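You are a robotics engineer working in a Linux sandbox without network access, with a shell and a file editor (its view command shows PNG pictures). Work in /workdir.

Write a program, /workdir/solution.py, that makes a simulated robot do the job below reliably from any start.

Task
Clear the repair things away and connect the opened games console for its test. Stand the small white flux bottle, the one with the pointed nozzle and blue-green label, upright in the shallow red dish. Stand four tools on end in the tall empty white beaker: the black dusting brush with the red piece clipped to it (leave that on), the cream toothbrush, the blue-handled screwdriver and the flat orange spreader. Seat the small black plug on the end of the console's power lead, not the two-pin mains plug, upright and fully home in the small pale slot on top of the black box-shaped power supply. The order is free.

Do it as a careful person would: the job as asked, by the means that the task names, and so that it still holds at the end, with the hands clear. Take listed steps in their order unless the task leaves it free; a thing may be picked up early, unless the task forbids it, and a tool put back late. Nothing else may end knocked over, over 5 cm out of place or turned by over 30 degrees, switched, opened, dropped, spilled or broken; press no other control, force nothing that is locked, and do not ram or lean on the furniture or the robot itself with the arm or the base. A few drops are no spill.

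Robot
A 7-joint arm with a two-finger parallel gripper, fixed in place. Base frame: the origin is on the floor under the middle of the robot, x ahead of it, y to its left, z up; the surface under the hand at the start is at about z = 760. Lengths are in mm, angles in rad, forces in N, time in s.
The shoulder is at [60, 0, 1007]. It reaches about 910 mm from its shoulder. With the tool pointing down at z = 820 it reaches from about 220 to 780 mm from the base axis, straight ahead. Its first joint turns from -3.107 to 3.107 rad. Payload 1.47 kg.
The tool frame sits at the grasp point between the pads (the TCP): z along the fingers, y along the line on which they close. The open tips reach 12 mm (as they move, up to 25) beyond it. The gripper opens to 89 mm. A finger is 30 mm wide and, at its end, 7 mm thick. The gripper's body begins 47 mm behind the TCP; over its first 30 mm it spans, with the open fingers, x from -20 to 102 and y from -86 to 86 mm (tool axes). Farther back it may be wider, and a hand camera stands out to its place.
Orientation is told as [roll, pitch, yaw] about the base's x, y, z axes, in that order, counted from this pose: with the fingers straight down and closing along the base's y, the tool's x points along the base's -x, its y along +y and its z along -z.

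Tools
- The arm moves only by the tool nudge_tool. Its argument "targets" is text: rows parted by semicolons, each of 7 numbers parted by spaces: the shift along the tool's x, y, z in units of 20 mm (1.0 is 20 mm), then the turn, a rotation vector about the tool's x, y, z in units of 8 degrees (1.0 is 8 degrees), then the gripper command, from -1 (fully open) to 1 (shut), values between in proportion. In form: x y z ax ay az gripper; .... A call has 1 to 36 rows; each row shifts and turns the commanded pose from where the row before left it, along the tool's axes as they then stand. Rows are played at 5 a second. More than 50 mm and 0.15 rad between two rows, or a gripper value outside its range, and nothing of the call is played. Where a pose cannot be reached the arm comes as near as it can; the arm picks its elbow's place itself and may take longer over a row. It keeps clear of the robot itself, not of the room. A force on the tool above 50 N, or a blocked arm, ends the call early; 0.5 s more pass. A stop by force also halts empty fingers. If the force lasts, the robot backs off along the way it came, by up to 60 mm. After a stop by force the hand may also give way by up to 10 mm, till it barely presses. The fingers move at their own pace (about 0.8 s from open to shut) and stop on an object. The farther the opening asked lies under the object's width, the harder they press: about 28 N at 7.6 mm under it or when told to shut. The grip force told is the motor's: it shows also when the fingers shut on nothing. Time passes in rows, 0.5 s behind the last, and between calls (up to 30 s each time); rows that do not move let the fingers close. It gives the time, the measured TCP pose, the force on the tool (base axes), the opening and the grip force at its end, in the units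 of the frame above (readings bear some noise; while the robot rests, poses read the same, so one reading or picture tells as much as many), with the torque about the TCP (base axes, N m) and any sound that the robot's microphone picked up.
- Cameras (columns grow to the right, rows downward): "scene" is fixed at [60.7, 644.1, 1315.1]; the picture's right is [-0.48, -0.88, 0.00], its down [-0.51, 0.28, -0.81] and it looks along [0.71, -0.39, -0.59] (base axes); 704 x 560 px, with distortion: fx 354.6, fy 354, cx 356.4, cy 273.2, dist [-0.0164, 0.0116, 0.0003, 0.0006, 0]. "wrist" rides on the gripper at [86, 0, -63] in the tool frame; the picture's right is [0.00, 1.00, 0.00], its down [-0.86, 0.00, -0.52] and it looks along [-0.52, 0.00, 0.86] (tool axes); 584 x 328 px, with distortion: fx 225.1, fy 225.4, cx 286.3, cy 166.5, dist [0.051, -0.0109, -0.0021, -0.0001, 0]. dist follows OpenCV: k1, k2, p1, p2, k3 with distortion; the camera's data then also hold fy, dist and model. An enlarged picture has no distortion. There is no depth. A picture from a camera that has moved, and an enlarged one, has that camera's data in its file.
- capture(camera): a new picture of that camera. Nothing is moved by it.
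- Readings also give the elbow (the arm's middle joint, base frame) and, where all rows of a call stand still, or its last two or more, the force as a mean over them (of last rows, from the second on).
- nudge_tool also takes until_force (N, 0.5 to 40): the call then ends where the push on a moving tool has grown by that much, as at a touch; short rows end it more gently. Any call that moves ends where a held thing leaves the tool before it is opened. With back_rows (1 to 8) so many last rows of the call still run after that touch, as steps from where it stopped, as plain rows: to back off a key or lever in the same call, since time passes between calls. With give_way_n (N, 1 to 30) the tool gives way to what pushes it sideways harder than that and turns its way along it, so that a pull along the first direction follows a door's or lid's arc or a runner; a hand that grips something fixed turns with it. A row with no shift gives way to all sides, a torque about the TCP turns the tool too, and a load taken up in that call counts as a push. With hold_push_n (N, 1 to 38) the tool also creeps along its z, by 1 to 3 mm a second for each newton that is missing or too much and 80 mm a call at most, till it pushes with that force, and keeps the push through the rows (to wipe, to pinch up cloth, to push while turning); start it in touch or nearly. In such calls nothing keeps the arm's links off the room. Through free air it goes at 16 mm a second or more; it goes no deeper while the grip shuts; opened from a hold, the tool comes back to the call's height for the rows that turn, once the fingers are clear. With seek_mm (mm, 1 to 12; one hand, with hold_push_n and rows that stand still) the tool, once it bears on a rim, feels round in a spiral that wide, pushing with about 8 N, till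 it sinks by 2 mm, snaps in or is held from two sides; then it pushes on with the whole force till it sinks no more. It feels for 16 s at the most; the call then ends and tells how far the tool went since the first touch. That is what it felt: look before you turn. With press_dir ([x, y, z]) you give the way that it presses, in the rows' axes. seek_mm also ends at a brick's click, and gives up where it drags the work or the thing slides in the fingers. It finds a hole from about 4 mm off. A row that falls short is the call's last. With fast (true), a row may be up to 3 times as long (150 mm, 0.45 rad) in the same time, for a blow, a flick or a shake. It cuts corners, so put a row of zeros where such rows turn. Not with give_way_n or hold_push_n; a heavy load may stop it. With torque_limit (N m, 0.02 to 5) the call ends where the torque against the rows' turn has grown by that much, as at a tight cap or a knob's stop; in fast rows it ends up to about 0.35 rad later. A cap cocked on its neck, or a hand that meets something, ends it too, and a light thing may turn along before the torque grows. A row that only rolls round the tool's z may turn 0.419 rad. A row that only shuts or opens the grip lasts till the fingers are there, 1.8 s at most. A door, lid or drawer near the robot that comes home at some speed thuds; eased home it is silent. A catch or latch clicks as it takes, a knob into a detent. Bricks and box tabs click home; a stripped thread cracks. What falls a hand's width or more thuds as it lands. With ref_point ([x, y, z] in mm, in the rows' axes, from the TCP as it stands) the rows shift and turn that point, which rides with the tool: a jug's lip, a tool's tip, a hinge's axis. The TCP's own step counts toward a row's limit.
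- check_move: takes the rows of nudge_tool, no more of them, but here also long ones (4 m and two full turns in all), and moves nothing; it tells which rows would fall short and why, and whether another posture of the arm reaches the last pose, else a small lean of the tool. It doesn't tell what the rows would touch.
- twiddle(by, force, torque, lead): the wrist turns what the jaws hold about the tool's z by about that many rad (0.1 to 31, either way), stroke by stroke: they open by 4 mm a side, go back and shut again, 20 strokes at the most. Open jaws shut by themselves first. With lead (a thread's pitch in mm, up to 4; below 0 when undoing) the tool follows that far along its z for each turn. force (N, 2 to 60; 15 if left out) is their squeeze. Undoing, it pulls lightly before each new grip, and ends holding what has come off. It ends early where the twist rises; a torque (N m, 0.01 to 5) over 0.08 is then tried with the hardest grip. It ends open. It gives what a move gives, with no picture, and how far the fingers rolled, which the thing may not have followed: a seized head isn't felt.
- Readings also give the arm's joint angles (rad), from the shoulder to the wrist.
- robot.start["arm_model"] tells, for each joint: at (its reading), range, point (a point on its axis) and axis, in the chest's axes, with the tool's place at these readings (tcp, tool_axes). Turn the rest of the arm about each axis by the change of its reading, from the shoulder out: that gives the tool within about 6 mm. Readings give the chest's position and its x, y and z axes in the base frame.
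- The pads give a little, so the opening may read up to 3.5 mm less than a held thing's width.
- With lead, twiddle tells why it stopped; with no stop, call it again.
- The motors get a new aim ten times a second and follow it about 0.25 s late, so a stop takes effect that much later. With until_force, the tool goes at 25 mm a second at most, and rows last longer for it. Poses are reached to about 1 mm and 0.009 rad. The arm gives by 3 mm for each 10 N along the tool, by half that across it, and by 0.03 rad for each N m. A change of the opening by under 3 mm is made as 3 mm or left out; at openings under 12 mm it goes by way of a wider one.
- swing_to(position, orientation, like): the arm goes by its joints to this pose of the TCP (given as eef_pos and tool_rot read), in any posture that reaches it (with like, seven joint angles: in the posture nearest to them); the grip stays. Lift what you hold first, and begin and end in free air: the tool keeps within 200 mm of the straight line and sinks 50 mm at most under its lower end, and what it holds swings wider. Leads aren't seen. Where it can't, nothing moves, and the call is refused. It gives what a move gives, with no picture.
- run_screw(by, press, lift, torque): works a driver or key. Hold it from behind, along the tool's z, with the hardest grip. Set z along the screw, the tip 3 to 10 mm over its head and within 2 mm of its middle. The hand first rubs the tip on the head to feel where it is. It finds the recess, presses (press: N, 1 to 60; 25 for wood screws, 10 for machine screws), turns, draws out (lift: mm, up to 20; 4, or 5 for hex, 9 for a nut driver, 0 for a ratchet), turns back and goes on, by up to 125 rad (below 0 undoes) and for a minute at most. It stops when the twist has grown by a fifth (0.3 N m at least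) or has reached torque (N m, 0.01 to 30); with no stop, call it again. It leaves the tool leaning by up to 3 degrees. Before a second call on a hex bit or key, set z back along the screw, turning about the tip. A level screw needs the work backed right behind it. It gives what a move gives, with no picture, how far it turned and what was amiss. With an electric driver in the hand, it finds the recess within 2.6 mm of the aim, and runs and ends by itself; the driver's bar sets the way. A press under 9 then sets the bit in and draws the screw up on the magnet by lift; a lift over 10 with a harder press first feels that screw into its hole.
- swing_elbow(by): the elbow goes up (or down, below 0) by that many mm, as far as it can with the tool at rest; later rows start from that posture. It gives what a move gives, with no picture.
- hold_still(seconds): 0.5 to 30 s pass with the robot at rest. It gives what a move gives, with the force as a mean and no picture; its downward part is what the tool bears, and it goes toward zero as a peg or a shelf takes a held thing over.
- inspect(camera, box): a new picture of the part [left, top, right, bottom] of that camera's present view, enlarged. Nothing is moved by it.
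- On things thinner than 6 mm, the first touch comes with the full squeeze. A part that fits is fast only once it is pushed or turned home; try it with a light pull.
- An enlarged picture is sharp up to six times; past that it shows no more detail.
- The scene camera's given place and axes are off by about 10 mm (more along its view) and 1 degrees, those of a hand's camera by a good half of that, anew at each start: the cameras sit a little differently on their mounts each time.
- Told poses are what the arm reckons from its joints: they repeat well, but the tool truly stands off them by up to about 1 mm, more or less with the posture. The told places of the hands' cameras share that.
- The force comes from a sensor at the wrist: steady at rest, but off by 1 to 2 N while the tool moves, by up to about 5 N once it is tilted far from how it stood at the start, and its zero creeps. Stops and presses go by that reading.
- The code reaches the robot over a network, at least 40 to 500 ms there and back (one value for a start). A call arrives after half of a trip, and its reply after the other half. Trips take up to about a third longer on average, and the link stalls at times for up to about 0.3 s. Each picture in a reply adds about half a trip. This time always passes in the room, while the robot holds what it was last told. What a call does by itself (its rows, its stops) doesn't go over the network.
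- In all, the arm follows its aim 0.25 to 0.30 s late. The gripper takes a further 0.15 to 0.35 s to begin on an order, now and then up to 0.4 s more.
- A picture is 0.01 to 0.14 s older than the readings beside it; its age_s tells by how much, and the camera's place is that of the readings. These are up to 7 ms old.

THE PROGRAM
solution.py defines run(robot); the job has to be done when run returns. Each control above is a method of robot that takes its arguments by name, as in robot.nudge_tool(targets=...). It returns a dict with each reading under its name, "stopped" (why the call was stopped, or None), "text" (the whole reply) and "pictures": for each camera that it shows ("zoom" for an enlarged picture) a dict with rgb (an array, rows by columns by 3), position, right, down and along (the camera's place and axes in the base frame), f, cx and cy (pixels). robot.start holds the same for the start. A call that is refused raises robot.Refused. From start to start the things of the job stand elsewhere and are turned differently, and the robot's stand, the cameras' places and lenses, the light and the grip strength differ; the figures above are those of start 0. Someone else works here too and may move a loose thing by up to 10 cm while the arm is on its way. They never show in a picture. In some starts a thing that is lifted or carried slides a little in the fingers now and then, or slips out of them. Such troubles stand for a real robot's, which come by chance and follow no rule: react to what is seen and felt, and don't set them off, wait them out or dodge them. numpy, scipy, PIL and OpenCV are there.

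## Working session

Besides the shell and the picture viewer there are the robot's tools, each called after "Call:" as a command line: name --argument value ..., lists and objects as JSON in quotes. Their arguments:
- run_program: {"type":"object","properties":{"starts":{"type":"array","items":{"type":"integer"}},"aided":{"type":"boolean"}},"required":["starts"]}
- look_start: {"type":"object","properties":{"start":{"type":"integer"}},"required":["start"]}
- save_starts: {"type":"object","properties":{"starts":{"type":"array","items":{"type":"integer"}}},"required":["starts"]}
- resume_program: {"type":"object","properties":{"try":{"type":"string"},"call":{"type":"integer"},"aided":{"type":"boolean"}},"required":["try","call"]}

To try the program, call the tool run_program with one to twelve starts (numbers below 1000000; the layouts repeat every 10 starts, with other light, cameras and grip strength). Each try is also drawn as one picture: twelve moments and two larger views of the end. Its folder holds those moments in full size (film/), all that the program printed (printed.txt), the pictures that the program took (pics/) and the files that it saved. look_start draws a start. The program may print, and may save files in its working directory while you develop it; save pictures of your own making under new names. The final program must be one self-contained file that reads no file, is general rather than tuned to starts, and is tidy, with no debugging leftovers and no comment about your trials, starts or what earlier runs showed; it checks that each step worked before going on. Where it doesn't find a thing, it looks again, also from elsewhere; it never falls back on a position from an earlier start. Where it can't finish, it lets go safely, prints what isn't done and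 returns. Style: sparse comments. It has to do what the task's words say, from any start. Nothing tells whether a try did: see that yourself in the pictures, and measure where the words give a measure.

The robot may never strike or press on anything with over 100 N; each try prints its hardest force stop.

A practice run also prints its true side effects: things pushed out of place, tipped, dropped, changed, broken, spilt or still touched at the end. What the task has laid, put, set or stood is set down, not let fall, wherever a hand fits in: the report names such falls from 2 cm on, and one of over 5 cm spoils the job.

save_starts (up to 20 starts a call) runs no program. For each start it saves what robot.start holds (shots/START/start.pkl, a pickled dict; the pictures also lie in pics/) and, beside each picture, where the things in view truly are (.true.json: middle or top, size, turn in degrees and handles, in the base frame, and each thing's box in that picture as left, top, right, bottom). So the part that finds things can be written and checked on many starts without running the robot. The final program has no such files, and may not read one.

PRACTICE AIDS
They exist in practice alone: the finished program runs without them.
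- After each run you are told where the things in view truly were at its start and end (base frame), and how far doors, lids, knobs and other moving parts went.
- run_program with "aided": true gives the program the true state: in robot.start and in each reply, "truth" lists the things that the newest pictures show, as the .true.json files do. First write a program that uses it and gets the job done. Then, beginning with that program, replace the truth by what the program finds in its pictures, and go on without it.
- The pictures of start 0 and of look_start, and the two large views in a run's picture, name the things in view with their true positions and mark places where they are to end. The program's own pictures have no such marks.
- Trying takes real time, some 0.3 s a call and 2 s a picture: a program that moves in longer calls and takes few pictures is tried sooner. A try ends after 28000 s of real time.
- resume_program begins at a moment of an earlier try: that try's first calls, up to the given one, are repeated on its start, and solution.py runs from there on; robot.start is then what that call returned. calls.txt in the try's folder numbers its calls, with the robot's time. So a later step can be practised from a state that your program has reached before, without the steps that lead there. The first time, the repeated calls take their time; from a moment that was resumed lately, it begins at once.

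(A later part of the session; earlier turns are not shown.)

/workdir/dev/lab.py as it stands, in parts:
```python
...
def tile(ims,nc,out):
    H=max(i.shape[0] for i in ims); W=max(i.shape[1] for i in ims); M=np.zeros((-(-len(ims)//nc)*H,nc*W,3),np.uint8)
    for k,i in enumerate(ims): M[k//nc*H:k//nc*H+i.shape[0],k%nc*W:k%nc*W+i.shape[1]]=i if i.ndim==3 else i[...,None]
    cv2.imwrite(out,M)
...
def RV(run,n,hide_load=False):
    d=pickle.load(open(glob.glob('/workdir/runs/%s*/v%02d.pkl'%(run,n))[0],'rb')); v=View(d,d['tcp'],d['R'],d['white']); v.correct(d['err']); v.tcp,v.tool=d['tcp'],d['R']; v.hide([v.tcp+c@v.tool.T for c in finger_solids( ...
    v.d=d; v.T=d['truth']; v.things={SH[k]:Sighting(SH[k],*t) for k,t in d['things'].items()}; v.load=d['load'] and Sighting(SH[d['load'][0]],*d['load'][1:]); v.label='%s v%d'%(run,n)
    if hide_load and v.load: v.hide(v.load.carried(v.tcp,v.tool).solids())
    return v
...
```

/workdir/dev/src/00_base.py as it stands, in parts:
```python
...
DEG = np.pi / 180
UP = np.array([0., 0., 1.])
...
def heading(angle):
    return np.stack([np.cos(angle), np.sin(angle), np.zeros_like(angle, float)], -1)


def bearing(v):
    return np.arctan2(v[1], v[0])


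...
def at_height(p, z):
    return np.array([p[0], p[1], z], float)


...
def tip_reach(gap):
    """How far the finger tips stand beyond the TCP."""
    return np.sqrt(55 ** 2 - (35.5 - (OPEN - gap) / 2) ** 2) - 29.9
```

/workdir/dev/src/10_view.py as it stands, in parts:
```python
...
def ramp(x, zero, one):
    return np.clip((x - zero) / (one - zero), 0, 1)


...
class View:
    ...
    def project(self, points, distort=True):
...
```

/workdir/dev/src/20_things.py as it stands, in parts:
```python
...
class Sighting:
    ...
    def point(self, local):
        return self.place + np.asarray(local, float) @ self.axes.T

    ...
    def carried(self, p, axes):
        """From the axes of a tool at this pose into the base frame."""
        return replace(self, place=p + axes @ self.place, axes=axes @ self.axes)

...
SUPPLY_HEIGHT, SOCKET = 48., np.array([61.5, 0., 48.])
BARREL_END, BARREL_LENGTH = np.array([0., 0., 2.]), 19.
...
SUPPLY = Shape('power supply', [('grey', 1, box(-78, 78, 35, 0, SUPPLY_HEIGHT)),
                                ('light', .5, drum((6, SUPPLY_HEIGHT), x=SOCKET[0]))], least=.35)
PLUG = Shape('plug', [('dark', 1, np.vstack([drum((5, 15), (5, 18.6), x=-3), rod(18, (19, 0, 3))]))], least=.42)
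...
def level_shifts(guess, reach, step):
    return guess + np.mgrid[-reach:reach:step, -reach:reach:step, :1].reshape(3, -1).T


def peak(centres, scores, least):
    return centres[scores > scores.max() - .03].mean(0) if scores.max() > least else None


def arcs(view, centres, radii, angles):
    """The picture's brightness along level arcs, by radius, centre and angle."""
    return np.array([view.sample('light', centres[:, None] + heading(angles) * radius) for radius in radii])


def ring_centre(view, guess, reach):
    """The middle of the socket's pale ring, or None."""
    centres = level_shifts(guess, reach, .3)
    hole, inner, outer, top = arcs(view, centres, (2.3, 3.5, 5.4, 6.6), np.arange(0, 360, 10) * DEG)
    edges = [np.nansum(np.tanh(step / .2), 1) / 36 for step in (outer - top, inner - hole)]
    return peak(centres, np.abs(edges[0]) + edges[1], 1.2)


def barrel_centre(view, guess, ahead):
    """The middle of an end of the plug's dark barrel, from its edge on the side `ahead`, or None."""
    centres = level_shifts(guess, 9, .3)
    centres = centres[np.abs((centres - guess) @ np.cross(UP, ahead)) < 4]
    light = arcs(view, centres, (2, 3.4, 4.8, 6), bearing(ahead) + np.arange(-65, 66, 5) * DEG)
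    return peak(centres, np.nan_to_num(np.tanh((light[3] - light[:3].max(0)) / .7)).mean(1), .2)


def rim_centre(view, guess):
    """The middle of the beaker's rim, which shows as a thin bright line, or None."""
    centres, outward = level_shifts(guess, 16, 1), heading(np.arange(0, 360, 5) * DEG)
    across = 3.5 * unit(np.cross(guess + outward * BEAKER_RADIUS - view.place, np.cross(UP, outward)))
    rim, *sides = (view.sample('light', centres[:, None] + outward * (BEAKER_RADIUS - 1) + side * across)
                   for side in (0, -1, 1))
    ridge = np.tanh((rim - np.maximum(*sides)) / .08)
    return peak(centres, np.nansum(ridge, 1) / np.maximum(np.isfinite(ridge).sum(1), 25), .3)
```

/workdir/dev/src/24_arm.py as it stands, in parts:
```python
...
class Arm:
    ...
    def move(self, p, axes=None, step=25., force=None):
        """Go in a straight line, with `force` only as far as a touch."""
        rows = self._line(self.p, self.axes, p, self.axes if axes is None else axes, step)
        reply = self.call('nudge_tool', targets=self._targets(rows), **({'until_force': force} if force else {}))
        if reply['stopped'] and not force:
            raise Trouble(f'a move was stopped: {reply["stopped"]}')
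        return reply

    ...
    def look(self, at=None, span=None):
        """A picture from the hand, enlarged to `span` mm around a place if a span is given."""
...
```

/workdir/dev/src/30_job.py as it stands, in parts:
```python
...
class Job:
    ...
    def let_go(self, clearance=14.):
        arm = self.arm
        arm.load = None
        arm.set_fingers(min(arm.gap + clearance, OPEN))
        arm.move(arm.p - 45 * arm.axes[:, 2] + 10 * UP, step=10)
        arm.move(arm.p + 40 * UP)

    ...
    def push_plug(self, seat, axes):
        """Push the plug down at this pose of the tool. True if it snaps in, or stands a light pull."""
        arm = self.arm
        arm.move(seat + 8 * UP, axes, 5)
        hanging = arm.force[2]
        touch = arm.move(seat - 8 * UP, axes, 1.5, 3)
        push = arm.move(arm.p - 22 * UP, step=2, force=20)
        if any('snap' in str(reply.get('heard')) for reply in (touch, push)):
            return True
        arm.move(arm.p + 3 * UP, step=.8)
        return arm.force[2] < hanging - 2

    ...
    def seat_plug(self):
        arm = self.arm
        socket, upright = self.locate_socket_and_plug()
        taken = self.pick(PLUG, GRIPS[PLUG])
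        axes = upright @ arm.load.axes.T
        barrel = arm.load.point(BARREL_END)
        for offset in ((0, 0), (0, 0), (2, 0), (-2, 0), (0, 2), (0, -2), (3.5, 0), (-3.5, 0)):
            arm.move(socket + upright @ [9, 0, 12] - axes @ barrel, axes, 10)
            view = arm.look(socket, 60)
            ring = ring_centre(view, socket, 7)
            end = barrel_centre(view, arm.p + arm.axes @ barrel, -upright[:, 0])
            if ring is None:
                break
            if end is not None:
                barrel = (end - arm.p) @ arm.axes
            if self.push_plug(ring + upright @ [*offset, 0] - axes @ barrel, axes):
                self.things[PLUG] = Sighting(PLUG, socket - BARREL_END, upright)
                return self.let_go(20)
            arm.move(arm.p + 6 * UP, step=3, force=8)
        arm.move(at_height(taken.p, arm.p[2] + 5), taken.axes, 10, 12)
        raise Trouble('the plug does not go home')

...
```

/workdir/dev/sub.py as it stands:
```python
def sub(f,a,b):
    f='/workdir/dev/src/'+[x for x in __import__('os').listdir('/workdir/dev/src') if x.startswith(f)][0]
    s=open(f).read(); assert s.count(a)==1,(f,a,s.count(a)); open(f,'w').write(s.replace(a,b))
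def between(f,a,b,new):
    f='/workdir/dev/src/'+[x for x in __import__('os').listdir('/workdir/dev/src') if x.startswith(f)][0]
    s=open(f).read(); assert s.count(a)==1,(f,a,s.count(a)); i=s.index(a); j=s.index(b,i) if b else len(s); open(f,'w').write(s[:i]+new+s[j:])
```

```bash
cd /workdir; cat dev/show.py; cat dev/lab.py; cat dev/sub.py
```

```text
exec(open('/workdir/dev/lab.py').read())
ims=[]
for a in sys.argv[2:]:
    run,ns=a.split(':')
    for n in ns.split(','):
        c=n.endswith('c'); p=n.endswith('p'); v=RV(run,int(n.rstrip('cp')))
        ims.append(draw(v,[] if p else [v.load and v.load.carried(v.tcp,v.tool)],classes(v) if c else None))
tile(ims,int(sys.argv[1]),'/workdir/v/m.png')
import glob,pickle,time,sys,os
for f in sorted(glob.glob('/workdir/dev/src/[0-2]*.py')): exec(compile(open(f).read(),f,'exec'))
np.set_printoptions(precision=2,suppress=True,linewidth=170)
def LV(f,gap=89,white=None):
    d=pickle.load(open(f+'.pkl','rb')); v=View(d,d['tcp'],d['R'],white); v.tcp,v.tool=d['tcp'],d['R']; v.hide([v.tcp+c@v.tool.T for c in finger_solids(d.get('gap',gap))]); return v
def survey(d,cal=True):
    V=[LV(f'{d}/s{i}') for i in range(7)]
    if cal:
        if not os.path.exists(d+'/cal.npy'): np.save(d+'/cal.npy',camera_error(V))
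        e=np.load(d+'/cal.npy')
        for v in V: v.correct(e)
    return V
def TR(d): return pickle.load(open(d+'/truth.pkl','rb'))
DIRS=sorted(glob.glob('/workdir/runs/014_*'))
PAL={'wood':(30,50,80),'grey':(110,110,110),'pale':(255,255,255),'cream':(120,255,255),'orange':(0,140,255),'red':(0,0,255),'blue':(255,0,0),'teal':(200,200,0)}
def classes(v):
    im=np.zeros(v.rgb.shape,float)
    for k,c in PAL.items():
        w=np.nan_to_num(v.colour(k))[...,None]; im=im*(1-w)+w*np.array(c)
    im[v.clear==0]=im[v.clear==0]*.3+(60,0,60)
    return im.astype(np.uint8)
def tile(ims,nc,out):
    H=max(i.shape[0] for i in ims); W=max(i.shape[1] for i in ims); M=np.zeros((-(-len(ims)//nc)*H,nc*W,3),np.uint8)
    for k,i in enumerate(ims): M[k//nc*H:k//nc*H+i.shape[0],k%nc*W:k%nc*W+i.shape[1]]=i if i.ndim==3 else i[...,None]
    cv2.imwrite(out,M)
def S_(shape,p,a=0): return Sighting(shape,p,turn(UP*a))
def truth_of(shape,T):
    g=lambda n,k='centre':at_height(T[n][k],TABLE)
    y=lambda n,o=0:(T[n]['yaw']+o)*DEG
    m={'beaker':'water beaker','flux bottle':'flux bottle','spreader':'paste spreader','screwdriver':'torx screwdriver','toothbrush':'toothbrush'}
    if shape.name in m: return S_(shape,g(m[shape.name]),0 if shape.round else y(m[shape.name]))
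    if shape.name=='dish': return S_(shape,g('screw dish_top','top'))
    if shape.name=='brush': a=y('dusting brush',90); return S_(shape,g('dusting brush')+turn(UP*a)@[-31.9,-3,0],a)
    if shape.name=='power supply': return S_(shape,g('console power supply'),y('console power supply',180))
    if shape.name=='plug': a=y('console lead plug',180); return S_(shape,g('console lead plug')-heading(a)*8.1,a)
def err(s,t): 
    if s is None: return 'NONE'
    d=turn(-UP*t.yaw)@(s.place-t.place); return '%5.1f %5.1f %4.0f %.2f'%(d[0],d[1],wrap(s.yaw-t.yaw)/DEG,s.score)
for f in sorted(glob.glob('/workdir/dev/src/[3-9]*.py')): exec(compile(open(f).read(),f,'exec'))
SH={s.name:s for s in globals().copy().values() if isinstance(s,Shape) and s is not FALLEN_BOTTLE}
def RV(run,n,hide_load=False):
    d=pickle.load(open(glob.glob('/workdir/runs/%s*/v%02d.pkl'%(run,n))[0],'rb')); v=View(d,d['tcp'],d['R'],d['white']); v.correct(d['err']); v.tcp,v.tool=d['tcp'],d['R']; v.hide([v.tcp+c@v.tool.T for c in finger_solids(d['gap'],1)])
    v.d=d; v.T=d['truth']; v.things={SH[k]:Sighting(SH[k],*t) for k,t in d['things'].items()}; v.load=d['load'] and Sighting(SH[d['load'][0]],*d['load'][1:]); v.label='%s v%d'%(run,n)
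    if hide_load and v.load: v.hide(v.load.carried(v.tcp,v.tool).solids())
    return v
def draw(v,seen=(),im=None,colour=(0,255,0)):
    im=v.rgb[...,::-1].copy() if im is None else im
    for s in seen:
        if s is None: continue
        for c in s.solids(): cv2.polylines(im,[cv2.convexHull(np.round(v.project(c)*8).astype(np.int32))],True,colour,1,cv2.LINE_AA,3)
    cv2.putText(im,getattr(v,'label',''),(4,14),0,.5,(0,255,255),1); return im
def scatter(sets,xr,yr,label='',S=380):
    im=np.full((S,S,3),255,np.uint8); px=lambda x,y:(int((x-xr[0])/(xr[1]-xr[0])*S),int(S-(y-yr[0])/(yr[1]-yr[0])*S))
    for x in np.arange(xr[0],xr[1],xr[2]): cv2.line(im,px(x,yr[0]),px(x,yr[1]),(225,225,225)); cv2.putText(im,'%.3g'%round(x,3),px(x,yr[0]),0,.35,(0,0,0))
    for y in np.arange(yr[0],yr[1],yr[2]): cv2.line(im,px(xr[0],y),px(xr[1],y),(225,225,225)); cv2.putText(im,'%.3g'%round(y,3),px(xr[0],y),0,.35,(0,0,0))
    for X,Y,c in sets:
        for x,y in zip(X,Y): cv2.circle(im,px(x,y),1,c,-1)
    cv2.putText(im,label,(40,14),0,.5,(0,0,0)); return im

def find(shape,V): return best_of(guesses(shape,V,(150,-500),(1020,950),TABLE,8),V)
def sub(f,a,b):
    f='/workdir/dev/src/'+[x for x in __import__('os').listdir('/workdir/dev/src') if x.startswith(f)][0]
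    s=open(f).read(); assert s.count(a)==1,(f,a,s.count(a)); open(f,'w').write(s.replace(a,b))
def between(f,a,b,new):
    f='/workdir/dev/src/'+[x for x in __import__('os').listdir('/workdir/dev/src') if x.startswith(f)][0]
    s=open(f).read(); assert s.count(a)==1,(f,a,s.count(a)); i=s.index(a); j=s.index(b,i) if b else len(s); open(f,'w').write(s[:i]+new+s[j:])
```

```bash
cd /workdir; python3 dev/show.py 3 020_start51:25p,26p,27p,29p 020_start58:25p,26p,27p,28p 020_start54:35p; grep -n "look v" runs/020_start54/log.txt | sed -n '30,56p' | tr '\n' ' '
```

```text
246:    look v30 249:    look v31 252:    look v32 262:    look v33 271:    look v34 281:    look v35 292:    look v36 303:    look v37 314:    look v38 325:    look v39 336:    look v40 347:    look v41 358:    look v42 380:    look v43 389:    look v44 392:    look v45 395:    look v46 398:    look v47 401:    look v48 404:    look v49 407:    look v50 417:    look v51 426:    look v52 436:    look v53 450:    look v54 461:    look v55 474:    look v56 
```

View /workdir/v/m.png

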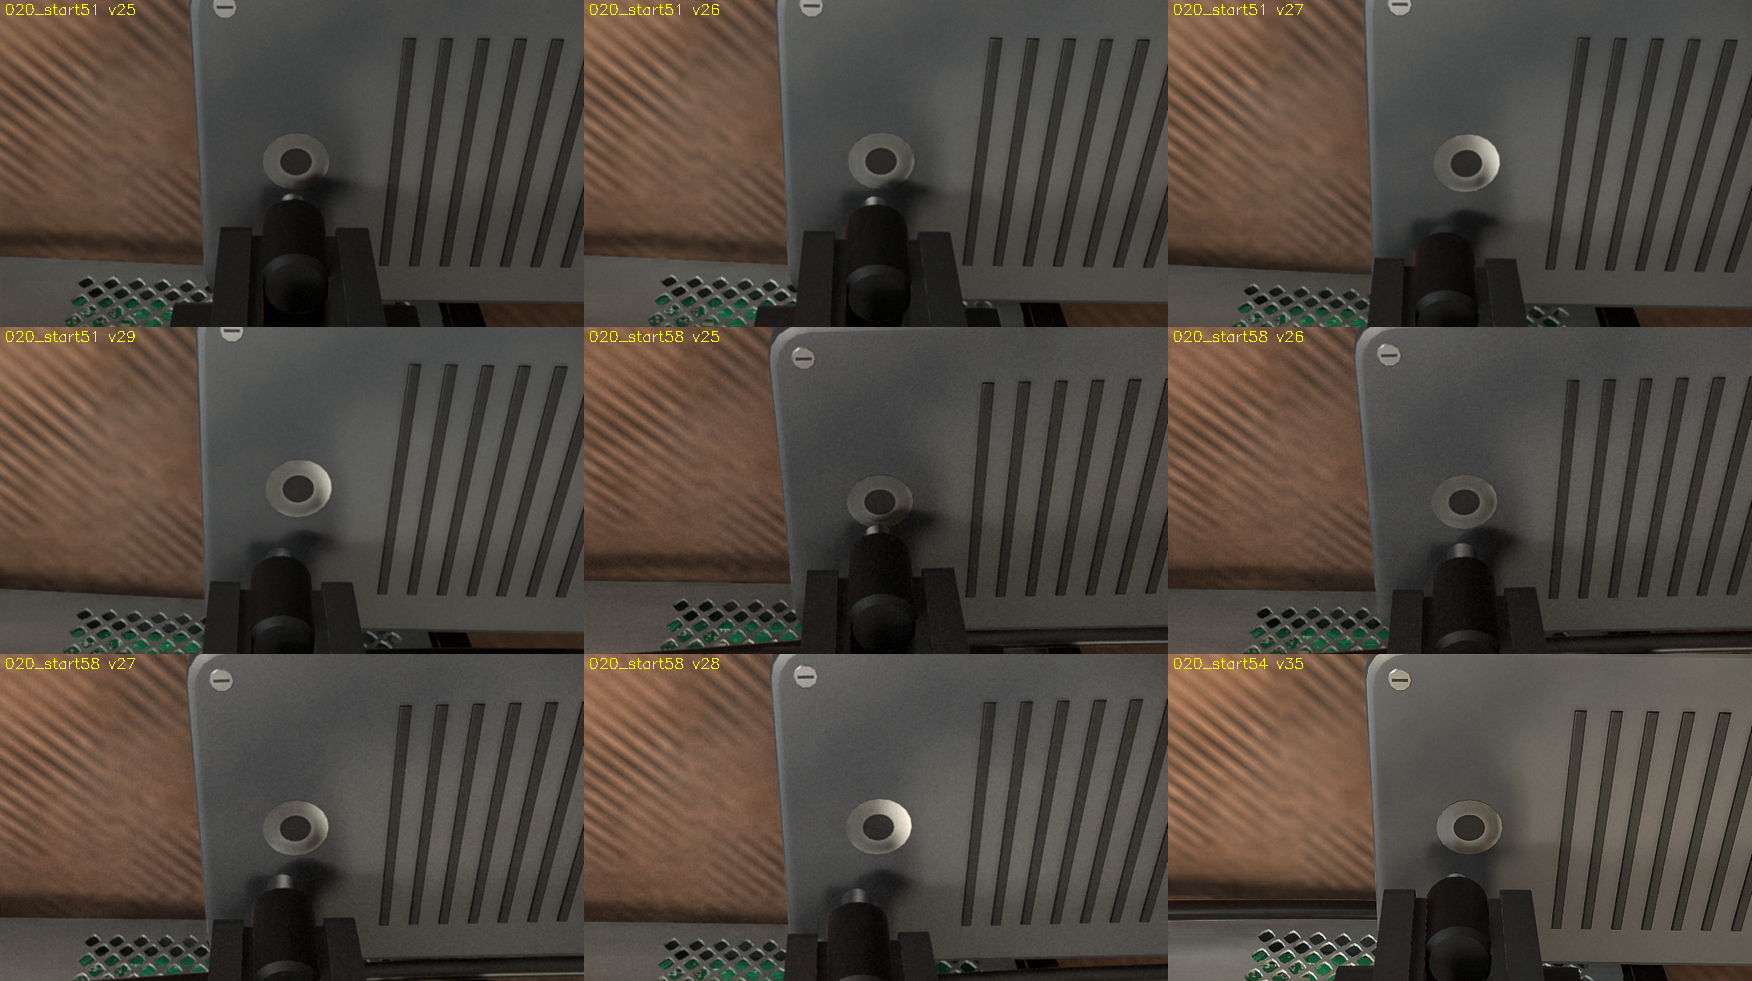

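```bash
cd /workdir; cat > dev/t22.py <<'EOF'
exec(open('/workdir/dev/lab.py').read())
import re
def pushes(pattern=('018','019','020')):
    out=[]
    for d in sorted(sum([glob.glob('/workdir/runs/%s*'%p) for p in pattern],[])):
        L=open(d+'/log.txt').read().split('\n'); run=os.path.basename(d)
        for i,l in enumerate(L):
            m=re.match(r'  push_plug\(\[(.*?)\]\) -> (\w+)',l)
            if not m: continue
            j=i
            while 'look v' not in L[j]: j-=1
            n=int(L[j].split('v')[-1]); blk='\n'.join(L[j:i])
            f=lambda s:np.array([float(x) for x in s.split()])
            ring=re.search(r'ring_centre.*-> \[(.*?)\]',blk); bar=re.search(r'barrel_centre\(v\d+ \[(.*?)\]\) -> (None|\[(.*?)\])',blk)
            t=re.search(r'nudge!3 \[(.*?)\]',blk); p=re.search(r'nudge!\d\d \[(.*?)\]',blk)
            h=re.search(r'axes\) \[(.*?)\] tilt true (\d+)',blk)
            out.append(dict(run=run,n=n,ok=m[2]=='True',snap='snap' in blk,cmd=f(m[1]),ring=f(ring[1]),guess=f(bar[1]),est=f(bar[3]) if bar[3] else None,touch=f(t[1]),push=f(p[1]) if p else f(t[1]),hand=f(h[1]),tilt=int(h[2])))
    return out
if __name__=='__main__':
  for r in pushes():
    v=RV(r['run'],r['n']); T=v.T['console lead plug']
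    print(r['run'],r['n'],'OK ' if r['ok'] else 'no ','S' if r['snap'] else ' ','touch-ring',(r['touch']-r['ring']).round(1),'push-ring',(r['push']-r['ring'])[:2].round(1),'est-tcp',None if r['est'] is None else (r['est']-v.tcp)[:2].round(1),'tilt',r['tilt'],'true-tcp',(np.array(T['centre'])-v.tcp).round(0),'roll %.0f'%(np.arcsin(v.tool[2,1])/DEG))
EOF
python3 dev/t22.py
```

```text
018_start40 59 OK  S touch-ring [ 0.1 11.8 33.6] push-ring [-0.2 13. ] est-tcp [ -0.1 -12.2] tilt 7 true-tcp [  1.  -5. -21.] roll -0
018_start41 54 no    touch-ring [ 3.  13.6 30.6] push-ring [ 4.4 14.4] est-tcp [ -3.6 -13.3] tilt 4 true-tcp [  0.  -3. -20.] roll -0
018_start41 55 no    touch-ring [ 6.2 16.8 29.7] push-ring [ 6.2 16.9] est-tcp [ -5.9 -16.5] tilt 1 true-tcp [  1.  -3. -20.] roll 0
018_start41 56 no    touch-ring [ 5.4 16.8 29.7] push-ring [ 5.5 16.5] est-tcp [ -4.3 -15. ] tilt 1 true-tcp [  1.  -2. -20.] roll -0
018_start41 57 OK    touch-ring [ 6.1 14.  29.6] push-ring [ 6.2 14.2] est-tcp [ -5.5 -14.8] tilt 1 true-tcp [ -0.  -2. -21.] roll 0
018_start42 36 OK  S touch-ring [ 0.1 12.8 32.1] push-ring [ 0.1 13.7] est-tcp [ -0.4 -13.2] tilt 6 true-tcp [  0.  -5. -21.] roll -0
018_start43 25 no    touch-ring [ 1.6 13.9 31.6] push-ring [ 2.7 14.6] est-tcp [ -1.1 -14.5] tilt 4 true-tcp [  1.  -2. -20.] roll -1
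018_start43 26 no    touch-ring [ 3.9 15.3 29.3] push-ring [ 4.4 15.8] est-tcp [ -5.1 -15.1] tilt 1 true-tcp [  0.  -3. -20.] roll -0
018_start43 27 no    touch-ring [ 4.3 15.9 29.2] push-ring [ 4.5 15.6] est-tcp [ -4.1 -14.2] tilt 1 true-tcp [  1.  -2. -19.] roll 0
018_start43 28 OK    touch-ring [ 4.4 13.9 29.1] push-ring [ 5.3 13.9] est-tcp [ -5. -15.] tilt 1 true-tcp [  0.  -3. -19.] roll -0
018_start44 25 OK  S touch-ring [ 1.3 12.4 33.1] push-ring [ 0.3 12.4] est-tcp [ -0.4 -12.9] tilt 7 true-tcp [ -0.  -6. -21.] roll 0
018_start45 39 OK  S touch-ring [-0.3 15.  31.1] push-ring [-0.2 15.6] est-tcp [  0.4 -14.5] tilt 4 true-tcp [  2.  -9. -20.] roll -0
018_start46 25 OK  S touch-ring [ 0.8 11.5 31.9] push-ring [ 0.6 12.2] est-tcp [ -0.3 -11.6] tilt 6 true-tcp [  1.  -4. -19.] roll -0
018_start47 38 OK  S touch-ring [ 0.6 11.6 34. ] push-ring [ 0.6 12.3] est-tcp [ -0.2 -11.7] tilt 5 true-tcp [  1.  -4. -21.] roll -1
018_start48 27 OK  S touch-ring [ 1.2 11.7 33.6] push-ring [ 1.1 12.8] est-tcp [ -1.2 -12.1] tilt 7 true-tcp [  1.  -2. -21.] roll -1
018_start49 57 OK  S touch-ring [ 1.3 11.1 33.5] push-ring [ 1.5 11.7] est-tcp [ -1.1 -11.1] tilt 5 true-tcp [  1.  -4. -21.] roll -0
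019_start40 25 OK  S touch-ring [ 0.2 12.2 31.3] push-ring [ 0.  12.3] est-tcp [ -0.6 -11.9] tilt 7 true-tcp [ -0.  -4. -19.] roll -0
019_start41 37 OK  S touch-ring [ 1.6  8.7 32.7] push-ring [0.9 9.1] est-tcp [-1.5 -8.8] tilt 5 true-tcp [  1.  -1. -20.] roll -0
019_start43 29 OK  S touch-ring [ 1.9 10.9 32.5] push-ring [ 1.5 12. ] est-tcp [ -2.  -10.8] tilt 7 true-tcp [  0.  -5. -20.] roll -0
019_start45 46 OK  S touch-ring [ 0.4 11.8 32.1] push-ring [-0.1 12.4] est-tcp [  0.1 -12.2] tilt 5 true-tcp [  2.  -6. -20.] roll -0
019_start48 35 OK  S touch-ring [ 1.3 11.6 33.2] push-ring [ 1.3 12.2] est-tcp [ -1.3 -11.9] tilt 5 true-tcp [  0.  -3. -21.] roll -0
019_start49 37 OK  S touch-ring [ 1.4 12.  31.7] push-ring [ 1.3 12. ] est-tcp [ -1.2 -11.8] tilt 4 true-tcp [  0.  -4. -20.] roll -0
020_start50 25 OK  S touch-ring [ 0.8 12.6 32.2] push-ring [ 0.6 13.8] est-tcp [ -0.8 -12.2] tilt 7 true-tcp [ -0.  -5. -19.] roll -0
020_start51 25 no    touch-ring [ 1.  11.6 32.4] push-ring [ 2.8 11.9] est-tcp [ -1.1 -10.5] tilt 7 true-tcp [  0.  -3. -19.] roll -0
020_start51 26 no    touch-ring [ 4.8 16.8 29.8] push-ring [ 5.3 16.7] est-tcp [ -4.9 -15.6] tilt 4 true-tcp [  1.  -3. -20.] roll 0
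020_start51 27 no    touch-ring [ 5.2 17.2 29.9] push-ring [ 5.4 17.6] est-tcp [ -4.9 -15.3] tilt 4 true-tcp [ -0.  -3. -20.] roll -0
020_start51 28 no    touch-ring [ 4.1 13.4 30. ] push-ring [ 4.6 13.6] est-tcp [ -3.9 -15.6] tilt 4 true-tcp [  1.  -4. -19.] roll -0
020_start51 29 OK  S touch-ring [ 0.3 11.9 30.2] push-ring [ 0.3 11.5] est-tcp [ -1.  -10.6] tilt 3 true-tcp [  1.  -3. -20.] roll 0
020_start52 37 OK  S touch-ring [ 1.1 11.4 33. ] push-ring [ 1.  12.4] est-tcp [ -1.1 -11.2] tilt 7 true-tcp [  1.  -5. -19.] roll 0
020_start53 25 OK  S touch-ring [ 1.4 11.7 32.4] push-ring [ 1.2 12. ] est-tcp [ -1.2 -12.1] tilt 7 true-tcp [  0.  -6. -20.] roll -0
020_start54 35 no    touch-ring [ 0.4  8.3 31.4] push-ring [ 1.  10.4] est-tcp [-0.4 -8.2] tilt 13 true-tcp [  1.  -3. -17.] roll -0
020_start54 36 no    touch-ring [ 1.   6.5 25.1] push-ring [0.8 6.2] est-tcp [-0.8 -7. ] tilt 1 true-tcp [  0.  -2. -16.] roll -0
020_start54 37 no    touch-ring [ 0.9  9.1 26.4] push-ring [1.  9.4] est-tcp [-0.8 -6.4] tilt 1 true-tcp [  1.  -2. -15.] roll 0
020_start54 38 no    touch-ring [ 0.6  4.8 25.3] push-ring [1.2 4.8] est-tcp [-0.5 -6.6] tilt 0 true-tcp [  1.  -2. -16.] roll 0
020_start54 39 no    touch-ring [-1.8  6.5 25.2] push-ring [-1.2  6.2] est-tcp [-0.8 -6.6] tilt 0 true-tcp [  0.  -3. -16.] roll 0
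020_start54 40 no    touch-ring [ 2.6  6.7 25.2] push-ring [2.9 6.7] est-tcp [-0.6 -7. ] tilt 0 true-tcp [  0.  -2. -15.] roll 0
020_start54 41 no    touch-ring [ 0.6 10.9 26.7] push-ring [ 0.9 11.1] est-tcp [-0.7 -6.8] tilt 0 true-tcp [  1.  -3. -15.] roll 0
020_start54 42 no    touch-ring [ 0.2  3.5 25.2] push-ring [1.  3.4] est-tcp [-0.6 -6.7] tilt 0 true-tcp [  0.  -3. -15.] roll 0
020_start54 53 OK  S touch-ring [ 0.3  9.9 32.6] push-ring [ 0.3 11. ] est-tcp [-0.6 -9.5] tilt 14 true-tcp [  0.  -3. -19.] roll -0
020_start55 25 OK  S touch-ring [ 1.  10.7 32.3] push-ring [ 0.8 11.6] est-tcp [ -0.7 -11.2] tilt 6 true-tcp [  0.  -3. -20.] roll -1
020_start56 25 OK  S touch-ring [-0.3 12.5 32.1] push-ring [-0.2 13.2] est-tcp [  0.2 -12. ] tilt 7 true-tcp [  0.  -4. -20.] roll -0
020_start57 37 OK  S touch-ring [ 1.8 10.8 34.2] push-ring [ 1.6 11.6] est-tcp [ -1.5 -11.1] tilt 5 true-tcp [  1.  -3. -21.] roll -0
020_start58 25 no    touch-ring [ 2.3 14.1 33.8] push-ring [ 1.6 15.5] est-tcp [ -1.3 -13.6] tilt 7 true-tcp [  0.  -4. -21.] roll -1
020_start58 26 no    touch-ring [ 4.3 16.  29.1] push-ring [ 4.6 15.8] est-tcp [ -3.7 -15.7] tilt 0 true-tcp [ -0.  -5. -19.] roll 0
020_start58 27 no    touch-ring [ 4.9 20.  29.1] push-ring [ 5.3 19.9] est-tcp [ -5.  -17.8] tilt 0 true-tcp [  1.  -4. -19.] roll 0
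020_start58 28 OK  S touch-ring [ 2.4 11.5 30.5] push-ring [ 2.2 11.7] est-tcp [ -1.8 -12.7] tilt 0 true-tcp [ -0.  -5. -19.] roll 0
020_start59 37 OK  S touch-ring [ 0.3 13.1 32.1] push-ring [ 0.5 13.8] est-tcp [ -0.5 -12.8] tilt 6 true-tcp [  0.  -5. -19.] roll -1
```

```bash
cd /workdir; cat > dev/t23.py <<'EOF'
exec(open('/workdir/dev/t22.py').read().split("if __name__")[0])
def bc(view, guess, ahead, side=2.5):
    centres = level_shifts(guess, 9, .3)
    centres = centres[np.abs((centres - guess) @ np.cross(UP, ahead)) < side]
    light = arcs(view, centres, (2, 3.4, 4.8, 5.8), bearing(ahead) + np.arange(-65, 66, 5) * DEG)
    inside = light[:3].max(0)
    darkest = np.nanpercentile(inside, 10)
    s = np.nan_to_num(np.tanh((light[3] - inside) / .3) * ramp(inside - darkest, .5, .2)).mean(1)
    return peak(centres, s, .2), s.max()
ims=[]
for r in pushes():
    v=RV(r['run'],r['n']); T=v.T['console lead plug']
    nominal=v.load.carried(v.tcp,v.tool).point(BARREL_END); ahead=-v.load.carried(v.tcp,v.tool).axes[:,0]
    e,s=bc(v,nominal,ahead)
    print(r['run'],r['n'],'OK ' if r['ok'] else 'no ','nom',(nominal-v.tcp)[:2].round(1),'old',(r['est']-v.tcp)[:2].round(1),'new',None if e is None else (e-v.tcp)[:2].round(1),'%.2f'%s,'tilt',r['tilt'],'true-tcp',(np.array(T['centre'])-v.tcp).round(0))
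    if e is None or np.linalg.norm(e-r['est'])>1 or r['n']==25:
        im=(255*(v.rgb[...,::-1]/255.)**.55).astype(np.uint8).copy()
        for c,col in ((r['est'],(0,0,255)),(e,(0,255,0))):
            if c is not None:
                for p in v.project(c+5.3*heading(bearing(ahead)+np.arange(-65,66,13)*DEG)): cv2.circle(im,tuple(int(x) for x in p),1,col,-1)
        im=im[110:,200:380].copy(); cv2.putText(im,r['run'][1:3]+r['run'][-3:]+' %d'%r['n'],(2,12),0,.45,(0,255,255)); ims.append(im)
tile(ims,8,'/workdir/v/m.png')
EOF
python3 dev/t23.py
```

```text
018_start40 59 OK  nom [ 0.2 -9.3] old [ -0.1 -12.2] new [ -0.3 -12.2] 0.74 tilt 7 true-tcp [  1.  -5. -21.]
018_start41 54 no  nom [ 0.3 -9.2] old [ -3.6 -13.3] new [ -1.1 -11.2] 0.57 tilt 4 true-tcp [  0.  -3. -20.]
018_start41 55 no  nom [ 0.  -9.1] old [ -5.9 -16.5] new [ -1.2 -10.8] 0.56 tilt 1 true-tcp [  1.  -3. -20.]
018_start41 56 no  nom [ 0.3 -9.1] old [ -4.3 -15. ] new [ -0.9 -11.1] 0.58 tilt 1 true-tcp [  1.  -2. -20.]
018_start41 57 OK  nom [ 0.1 -9. ] old [ -5.5 -14.8] new [ -1.6 -10.7] 0.63 tilt 1 true-tcp [ -0.  -2. -21.]
018_start42 36 OK  nom [ 0.1 -9.4] old [ -0.4 -13.2] new [ -0.5 -13.4] 0.64 tilt 6 true-tcp [  0.  -5. -21.]
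018_start43 25 no  nom [ 0.3 -8.3] old [ -1.1 -14.5] new [-1.3 -9.1] 0.70 tilt 4 true-tcp [  1.  -2. -20.]
018_start43 26 no  nom [ 0.1 -8.2] old [ -5.1 -15.1] new [-1.4 -8.3] 0.72 tilt 1 true-tcp [  0.  -3. -20.]
018_start43 27 no  nom [ 0.1 -8.2] old [ -4.1 -14.2] new [-1.1 -7.8] 0.74 tilt 1 true-tcp [  1.  -2. -19.]
018_start43 28 OK  nom [ 0.1 -8.2] old [ -5. -15.] new [-1.2 -8.1] 0.76 tilt 1 true-tcp [  0.  -3. -19.]
018_start44 25 OK  nom [-0.1 -9.2] old [ -0.4 -12.9] new [ -0.5 -12.9] 0.72 tilt 7 true-tcp [ -0.  -6. -21.]
018_start45 39 OK  nom [ 0.2 -9.4] old [  0.4 -14.5] new [  0.3 -14.5] 0.49 tilt 4 true-tcp [  2.  -9. -20.]
018_start46 25 OK  nom [ 0.2 -8.2] old [ -0.3 -11.6] new [ -0.8 -11.2] 0.59 tilt 6 true-tcp [  1.  -4. -19.]
018_start47 38 OK  nom [ 0.3 -9.1] old [ -0.2 -11.7] new [ -0.5 -11.8] 0.74 tilt 5 true-tcp [  1.  -4. -21.]
018_start48 27 OK  nom [ 0.1 -9.3] old [ -1.2 -12.1] new [ -1.2 -12.3] 0.79 tilt 7 true-tcp [  1.  -2. -21.]
018_start49 57 OK  nom [ 0.2 -8.9] old [ -1.1 -11.1] new [ -1.2 -10.9] 0.86 tilt 5 true-tcp [  1.  -4. -21.]
019_start40 25 OK  nom [-0.  -9.1] old [ -0.6 -11.9] new [ -0.9 -11.9] 0.62 tilt 7 true-tcp [ -0.  -4. -19.]
019_start41 37 OK  nom [ 0.1 -8.9] old [-1.5 -8.8] new [-1.9 -8.9] 0.61 tilt 5 true-tcp [  1.  -1. -20.]
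019_start43 29 OK  nom [-0.  -8.9] old [ -2.  -10.8] new [ -2.  -10.8] 0.80 tilt 7 true-tcp [  0.  -5. -20.]
019_start45 46 OK  nom [ 0.1 -9.2] old [  0.1 -12.2] new [ -0.1 -12. ] 0.49 tilt 5 true-tcp [  2.  -6. -20.]
019_start48 35 OK  nom [-0.1 -8.7] old [ -1.3 -11.9] new [ -1.5 -11.7] 0.82 tilt 5 true-tcp [  0.  -3. -21.]
019_start49 37 OK  nom [ 0.2 -9.3] old [ -1.2 -11.8] new [ -1.2 -11.9] 0.88 tilt 4 true-tcp [  0.  -4. -20.]
020_start50 25 OK  nom [ 0.2 -9.5] old [ -0.8 -12.2] new [ -1.  -12.4] 0.84 tilt 7 true-tcp [ -0.  -5. -19.]
020_start51 25 no  nom [ 0.1 -9.4] old [ -1.1 -10.5] new [ -1.1 -10.6] 0.66 tilt 7 true-tcp [  0.  -3. -19.]
020_start51 26 no  nom [ 0.1 -9.3] old [ -4.9 -15.6] new [ -1.3 -10.5] 0.65 tilt 4 true-tcp [  1.  -3. -20.]
020_start51 27 no  nom [ 0.2 -9.2] old [ -4.9 -15.3] new [ -0.9 -10.7] 0.64 tilt 4 true-tcp [ -0.  -3. -20.]
020_start51 28 no  nom [ 0.3 -9.3] old [ -3.9 -15.6] new [ -0.6 -11.2] 0.64 tilt 4 true-tcp [  1.  -4. -19.]
020_start51 29 OK  nom [ 0.1 -9.2] old [ -1.  -10.6] new [ -0.9 -10.7] 0.70 tilt 3 true-tcp [  1.  -3. -20.]
020_start52 37 OK  nom [ 0.  -9.5] old [ -1.1 -11.2] new [ -1.2 -11.3] 0.74 tilt 7 true-tcp [  1.  -5. -19.]
020_start53 25 OK  nom [-0.  -9.9] old [ -1.2 -12.1] new [ -1.5 -12. ] 0.79 tilt 7 true-tcp [  0.  -6. -20.]
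020_start54 35 no  nom [ 0.2 -8.6] old [-0.4 -8.2] new [-0.7 -8.5] 0.77 tilt 13 true-tcp [  1.  -3. -17.]
020_start54 36 no  nom [ 0.2 -8.5] old [-0.8 -7. ] new [-0.7 -7. ] 0.76 tilt 1 true-tcp [  0.  -2. -16.]
020_start54 37 no  nom [-0.  -8.4] old [-0.8 -6.4] new [-0.6 -6.5] 0.75 tilt 1 true-tcp [  1.  -2. -15.]
020_start54 38 no  nom [ 0.  -8.6] old [-0.5 -6.6] new [-0.6 -6.7] 0.74 tilt 0 true-tcp [  1.  -2. -16.]
020_start54 39 no  nom [-0.1 -8.4] old [-0.8 -6.6] new [-0.5 -6.6] 0.77 tilt 0 true-tcp [  0.  -3. -16.]
020_start54 40 no  nom [-0.  -8.6] old [-0.6 -7. ] new [-0.6 -7.1] 0.76 tilt 0 true-tcp [  0.  -2. -15.]
020_start54 41 no  nom [-0.  -8.5] old [-0.7 -6.8] new [-0.7 -6.8] 0.70 tilt 0 true-tcp [  1.  -3. -15.]
020_start54 42 no  nom [ 0.1 -8.6] old [-0.6 -6.7] new [-0.7 -6.6] 0.73 tilt 0 true-tcp [  0.  -3. -15.]
020_start54 53 OK  nom [ 0.  -9.2] old [-0.6 -9.5] new [-0.9 -9.5] 0.80 tilt 14 true-tcp [  0.  -3. -19.]
020_start55 25 OK  nom [ 0.2 -8.4] old [ -0.7 -11.2] new [ -0.7 -11.3] 0.48 tilt 6 true-tcp [  0.  -3. -20.]
020_start56 25 OK  nom [ 0.  -8.5] old [  0.2 -12. ] new [  0.2 -12. ] 0.69 tilt 7 true-tcp [  0.  -4. -20.]
020_start57 37 OK  nom [ 0.  -8.7] old [ -1.5 -11.1] new [ -1.5 -11.1] 0.79 tilt 5 true-tcp [  1.  -3. -21.]
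020_start58 25 no  nom [ 0.2 -9.5] old [ -1.3 -13.6] new [ -1.5 -13.7] 0.76 tilt 7 true-tcp [  0.  -4. -21.]
020_start58 26 no  nom [-0.1 -9.5] old [ -3.7 -15.7] new [ -2.1 -12.5] 0.77 tilt 0 true-tcp [ -0.  -5. -19.]
020_start58 27 no  nom [-0.1 -9.6] old [ -5.  -17.8] new [ -1.9 -12.9] 0.72 tilt 0 true-tcp [  1.  -4. -19.]
020_start58 28 OK  nom [-0.1 -9.5] old [ -1.8 -12.7] new [ -2.  -12.8] 0.86 tilt 0 true-tcp [ -0.  -5. -19.]
020_start59 37 OK  nom [ 0.3 -9.5] old [ -0.5 -12.8] new [ -0.7 -12.6] 0.61 tilt 6 true-tcp [  0.  -5. -19.]
```

View /workdir/v/m.png

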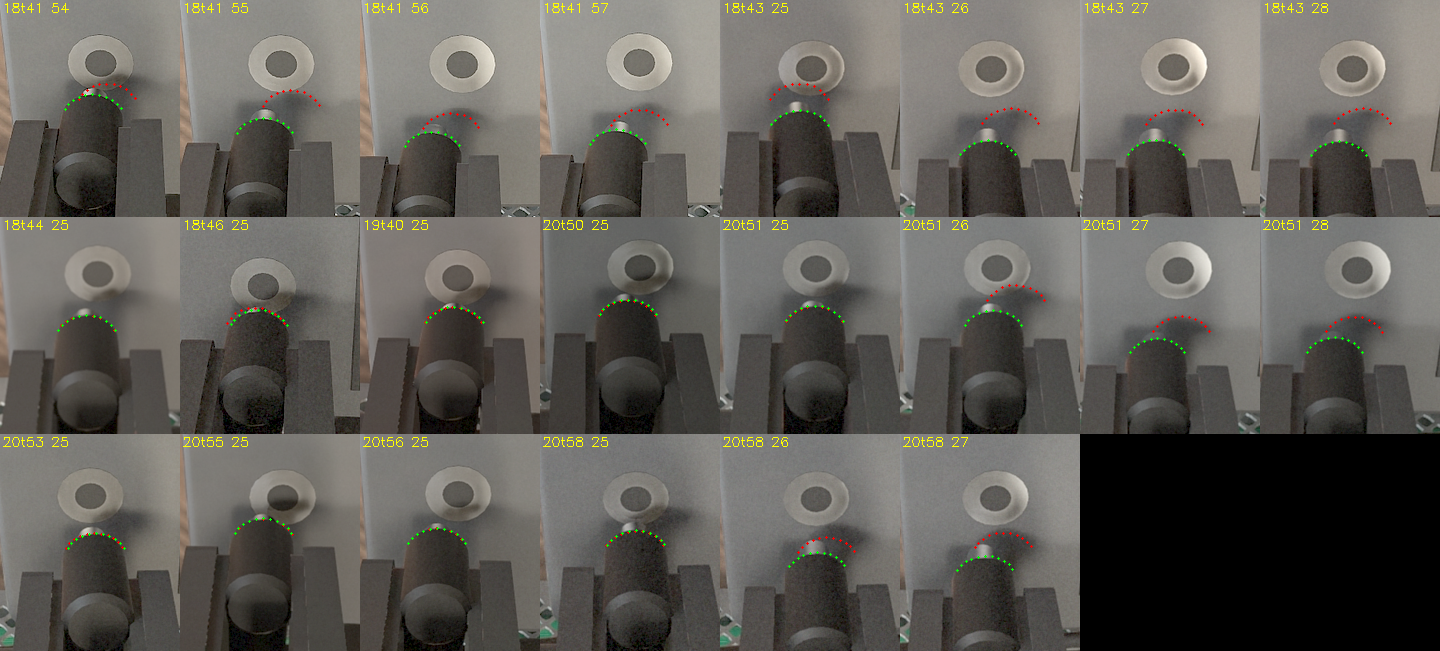

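```bash
cd /workdir; cp -r dev/src dev/src_020; cat > /tmp/e.py <<'EOF'
exec(open('/workdir/dev/sub.py').read())
between('20','def barrel_centre(','def rim_centre(','''def barrel_centre(view, guess, ahead):
    """The middle of an end of the plug's barrel, which is darker than any shadow, from its edge `ahead`; or None."""
    centres = level_shifts(guess, 9, .3)
    centres = centres[np.abs((centres - guess) @ np.cross(UP, ahead)) < 3.5]
    light = arcs(view, centres, (2, 3.4, 4.8, 5.8), bearing(ahead) + np.arange(-65, 66, 5) * DEG)
    inside = light[:3].max(0)
    darkest = np.percentile(np.nan_to_num(inside), 10)
    edge = np.tanh((light[3] - inside) / .3) * ramp(inside - darkest, .5, .2)
    return peak(centres, np.nan_to_num(edge).mean(1), .2)


''')
sub('30',"push = arm.move(arm.p - 22 * UP, step=2, force=20)","push = arm.move(at_height(seat, arm.p[2] - 22), step=2, force=20)")
between('30',"        barrel = arm.load.point(BARREL_END)\n","        arm.move(at_height(taken.p, arm.p[2] + 5)",'''        barrel = expected = arm.load.point(BARREL_END)
        for offset in ((-.5, 0), (-.5, 0), (1.5, 0), (-2.5, 0), (0, 2), (0, -2), (3.5, 0), (-4, 0)):
            arm.move(socket + upright @ [9, 0, 12] - axes @ barrel, axes, 10)
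            view = arm.look(socket, 60)
            ring = ring_centre(view, socket, 7)
            end = barrel_centre(view, arm.p + arm.axes @ expected, -upright[:, 0])
            if ring is None:
                break
            if end is not None:
                barrel = (end - arm.p) @ arm.axes
            if self.push_plug(ring + upright @ [*offset, 0] - axes @ barrel, axes):
                self.things[PLUG] = Sighting(PLUG, socket - BARREL_END, upright)
                return self.let_go(20)
            fingers_in_the_way = arm.p[2] - socket[2] < tip_reach(arm.gap) + 4
            arm.move(arm.p + 6 * UP, step=3, force=8)
            if fingers_in_the_way:
                break
''')
EOF
python3 /tmp/e.py; cat > dev/t24.py <<'EOF'
exec(open('/workdir/dev/t22.py').read().split("if __name__")[0])
for r in pushes():
    v=RV(r['run'],r['n']); c=v.load.carried(v.tcp,v.tool)
    e=barrel_centre(v,c.point(BARREL_END),-c.axes[:,0]); print((e-v.tcp)[:2].round(1),end=' ')
print()
for d in sorted(glob.glob('/workdir/runs/0[12][890]*')):
    L=open(d+'/log.txt').read()
    for m in re.finditer(r'barrel_centre\(v(\d+) \[(.*?) 827\. \]\) -> (.*?)  \[.*\n.*\n?.*check_socket\(\) -> (\S+)',L):
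        v=RV(os.path.basename(d),int(m[1])); s=v.things[SUPPLY]; so=s.point(SOCKET)
        t=barrel_centre(v,so+BARREL_LENGTH*UP,-s.axes[:,1]); print(os.path.basename(d),m[1],'old',m[3],m[4],'new',None if t is None else (t-so).round(1),'ring',ring_centre(v,so,6) is not None,v.T['console lead plug']['centre'][2])
EOF
python3 dev/t24.py; grep -h -A12 "nudge!20" runs/020_start54/log.txt | grep -E "nudge" | head -12 | cut -c1-100
```

```text
[ -0.3 -12.2] [ -1.1 -11.2] [ -1.  -10.9] [ -1.1 -11. ] [ -1.6 -10.7] [ -0.5 -13.4] [-1.3 -9.1] [-1.4 -8.4] [-1.1 -7.8] [-1.1 -8. ] [ -0.5 -12.9] [  0.2 -14.4] [ -0.8 -11.2] [ -0.5 -11.7] [ -1.4 -12.3] [ -1.2 -10.9] [ -0.9 -11.9] [-1.9 -8.9] [ -1.9 -10.9] [ -0.  -12.1] [ -1.5 -11.7] [ -1.2 -11.8] [ -1.  -12.4] [ -1.1 -10.6] [ -1.3 -10.5] [ -0.9 -10.7] [ -0.6 -11.2] [ -0.9 -10.7] [ -1.2 -11.3] [ -1.5 -12. ] [-0.7 -8.5] [-0.7 -7. ] [-0.6 -6.5] [-0.6 -6.7] [-0.5 -6.6] [-0.6 -7.1] [-0.7 -6.8] [-0.7 -6.6] [-0.9 -9.5] [ -0.8 -11.2] [  0.2 -12. ] [ -1.5 -11.1] [ -1.5 -13.7] [ -2.1 -12.5] [ -1.9 -12.9] [ -2.  -12.8] [ -0.7 -12.6] 
    #180 t302 nudge!20 [620.6 265.4 834.6] F[ 0.8 -0.4 -0.7] gap 10.8 STOP stopped in row 11: the fo
    #181 t303 nudge [621.9 265.6 838.5] F[ 1.9  0.  -0.4] gap 10.8
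    #182 t304 nudge!8 [621.9 266.1 843.5] F[ 2.7  0.1 -0.4] gap 10.8
    #183 t305 nudge [621.8 270.1 849.7] F[ 4.2  0.  -0.8] gap 10.8
    #185 t307 nudge [621.  262.3 844.8] F[ 3.8  0.6 -1.4] gap 10.8
    #186 t310 nudge!3 [620.8 261.2 833.1] F[2.1 0.  0.3] gap 10.8 STOP stopped in row 11: the force 
    #187 t312 nudge!20 [620.6 260.9 833.1] F[ 1.6 -0.2  0.3] gap 10.8 STOP stopped in row 8: the for
    #188 t313 nudge [620.6 261.2 835.7] F[ 2.8  0.1 -0.6] gap 10.8
    #189 t314 nudge!8 [620.3 261.1 841. ] F[ 3.4  0.4 -1. ] gap 10.8
    #190 t316 nudge [621.2 269.9 849. ] F[ 3.5  0.  -1.1] gap 10.8
    #192 t317 nudge [621.  262.6 846. ] F[ 3.1  0.3 -0.8] gap 10.8
    #193 t320 nudge!3 [620.6 263.3 834.4] F[ 2.5  0.2 -0.4] gap 10.8 STOP stopped in row 10: the forTraceback (most recent call last):
  File "/workdir/dev/t24.py", line 7, in <module>
    L=open(d+'/log.txt').read()
      ~~~~^^^^^^^^^^^^^^
FileNotFoundError: [Errno 2] No such file or directory: '/workdir/runs/010_start4/log.txt'
```

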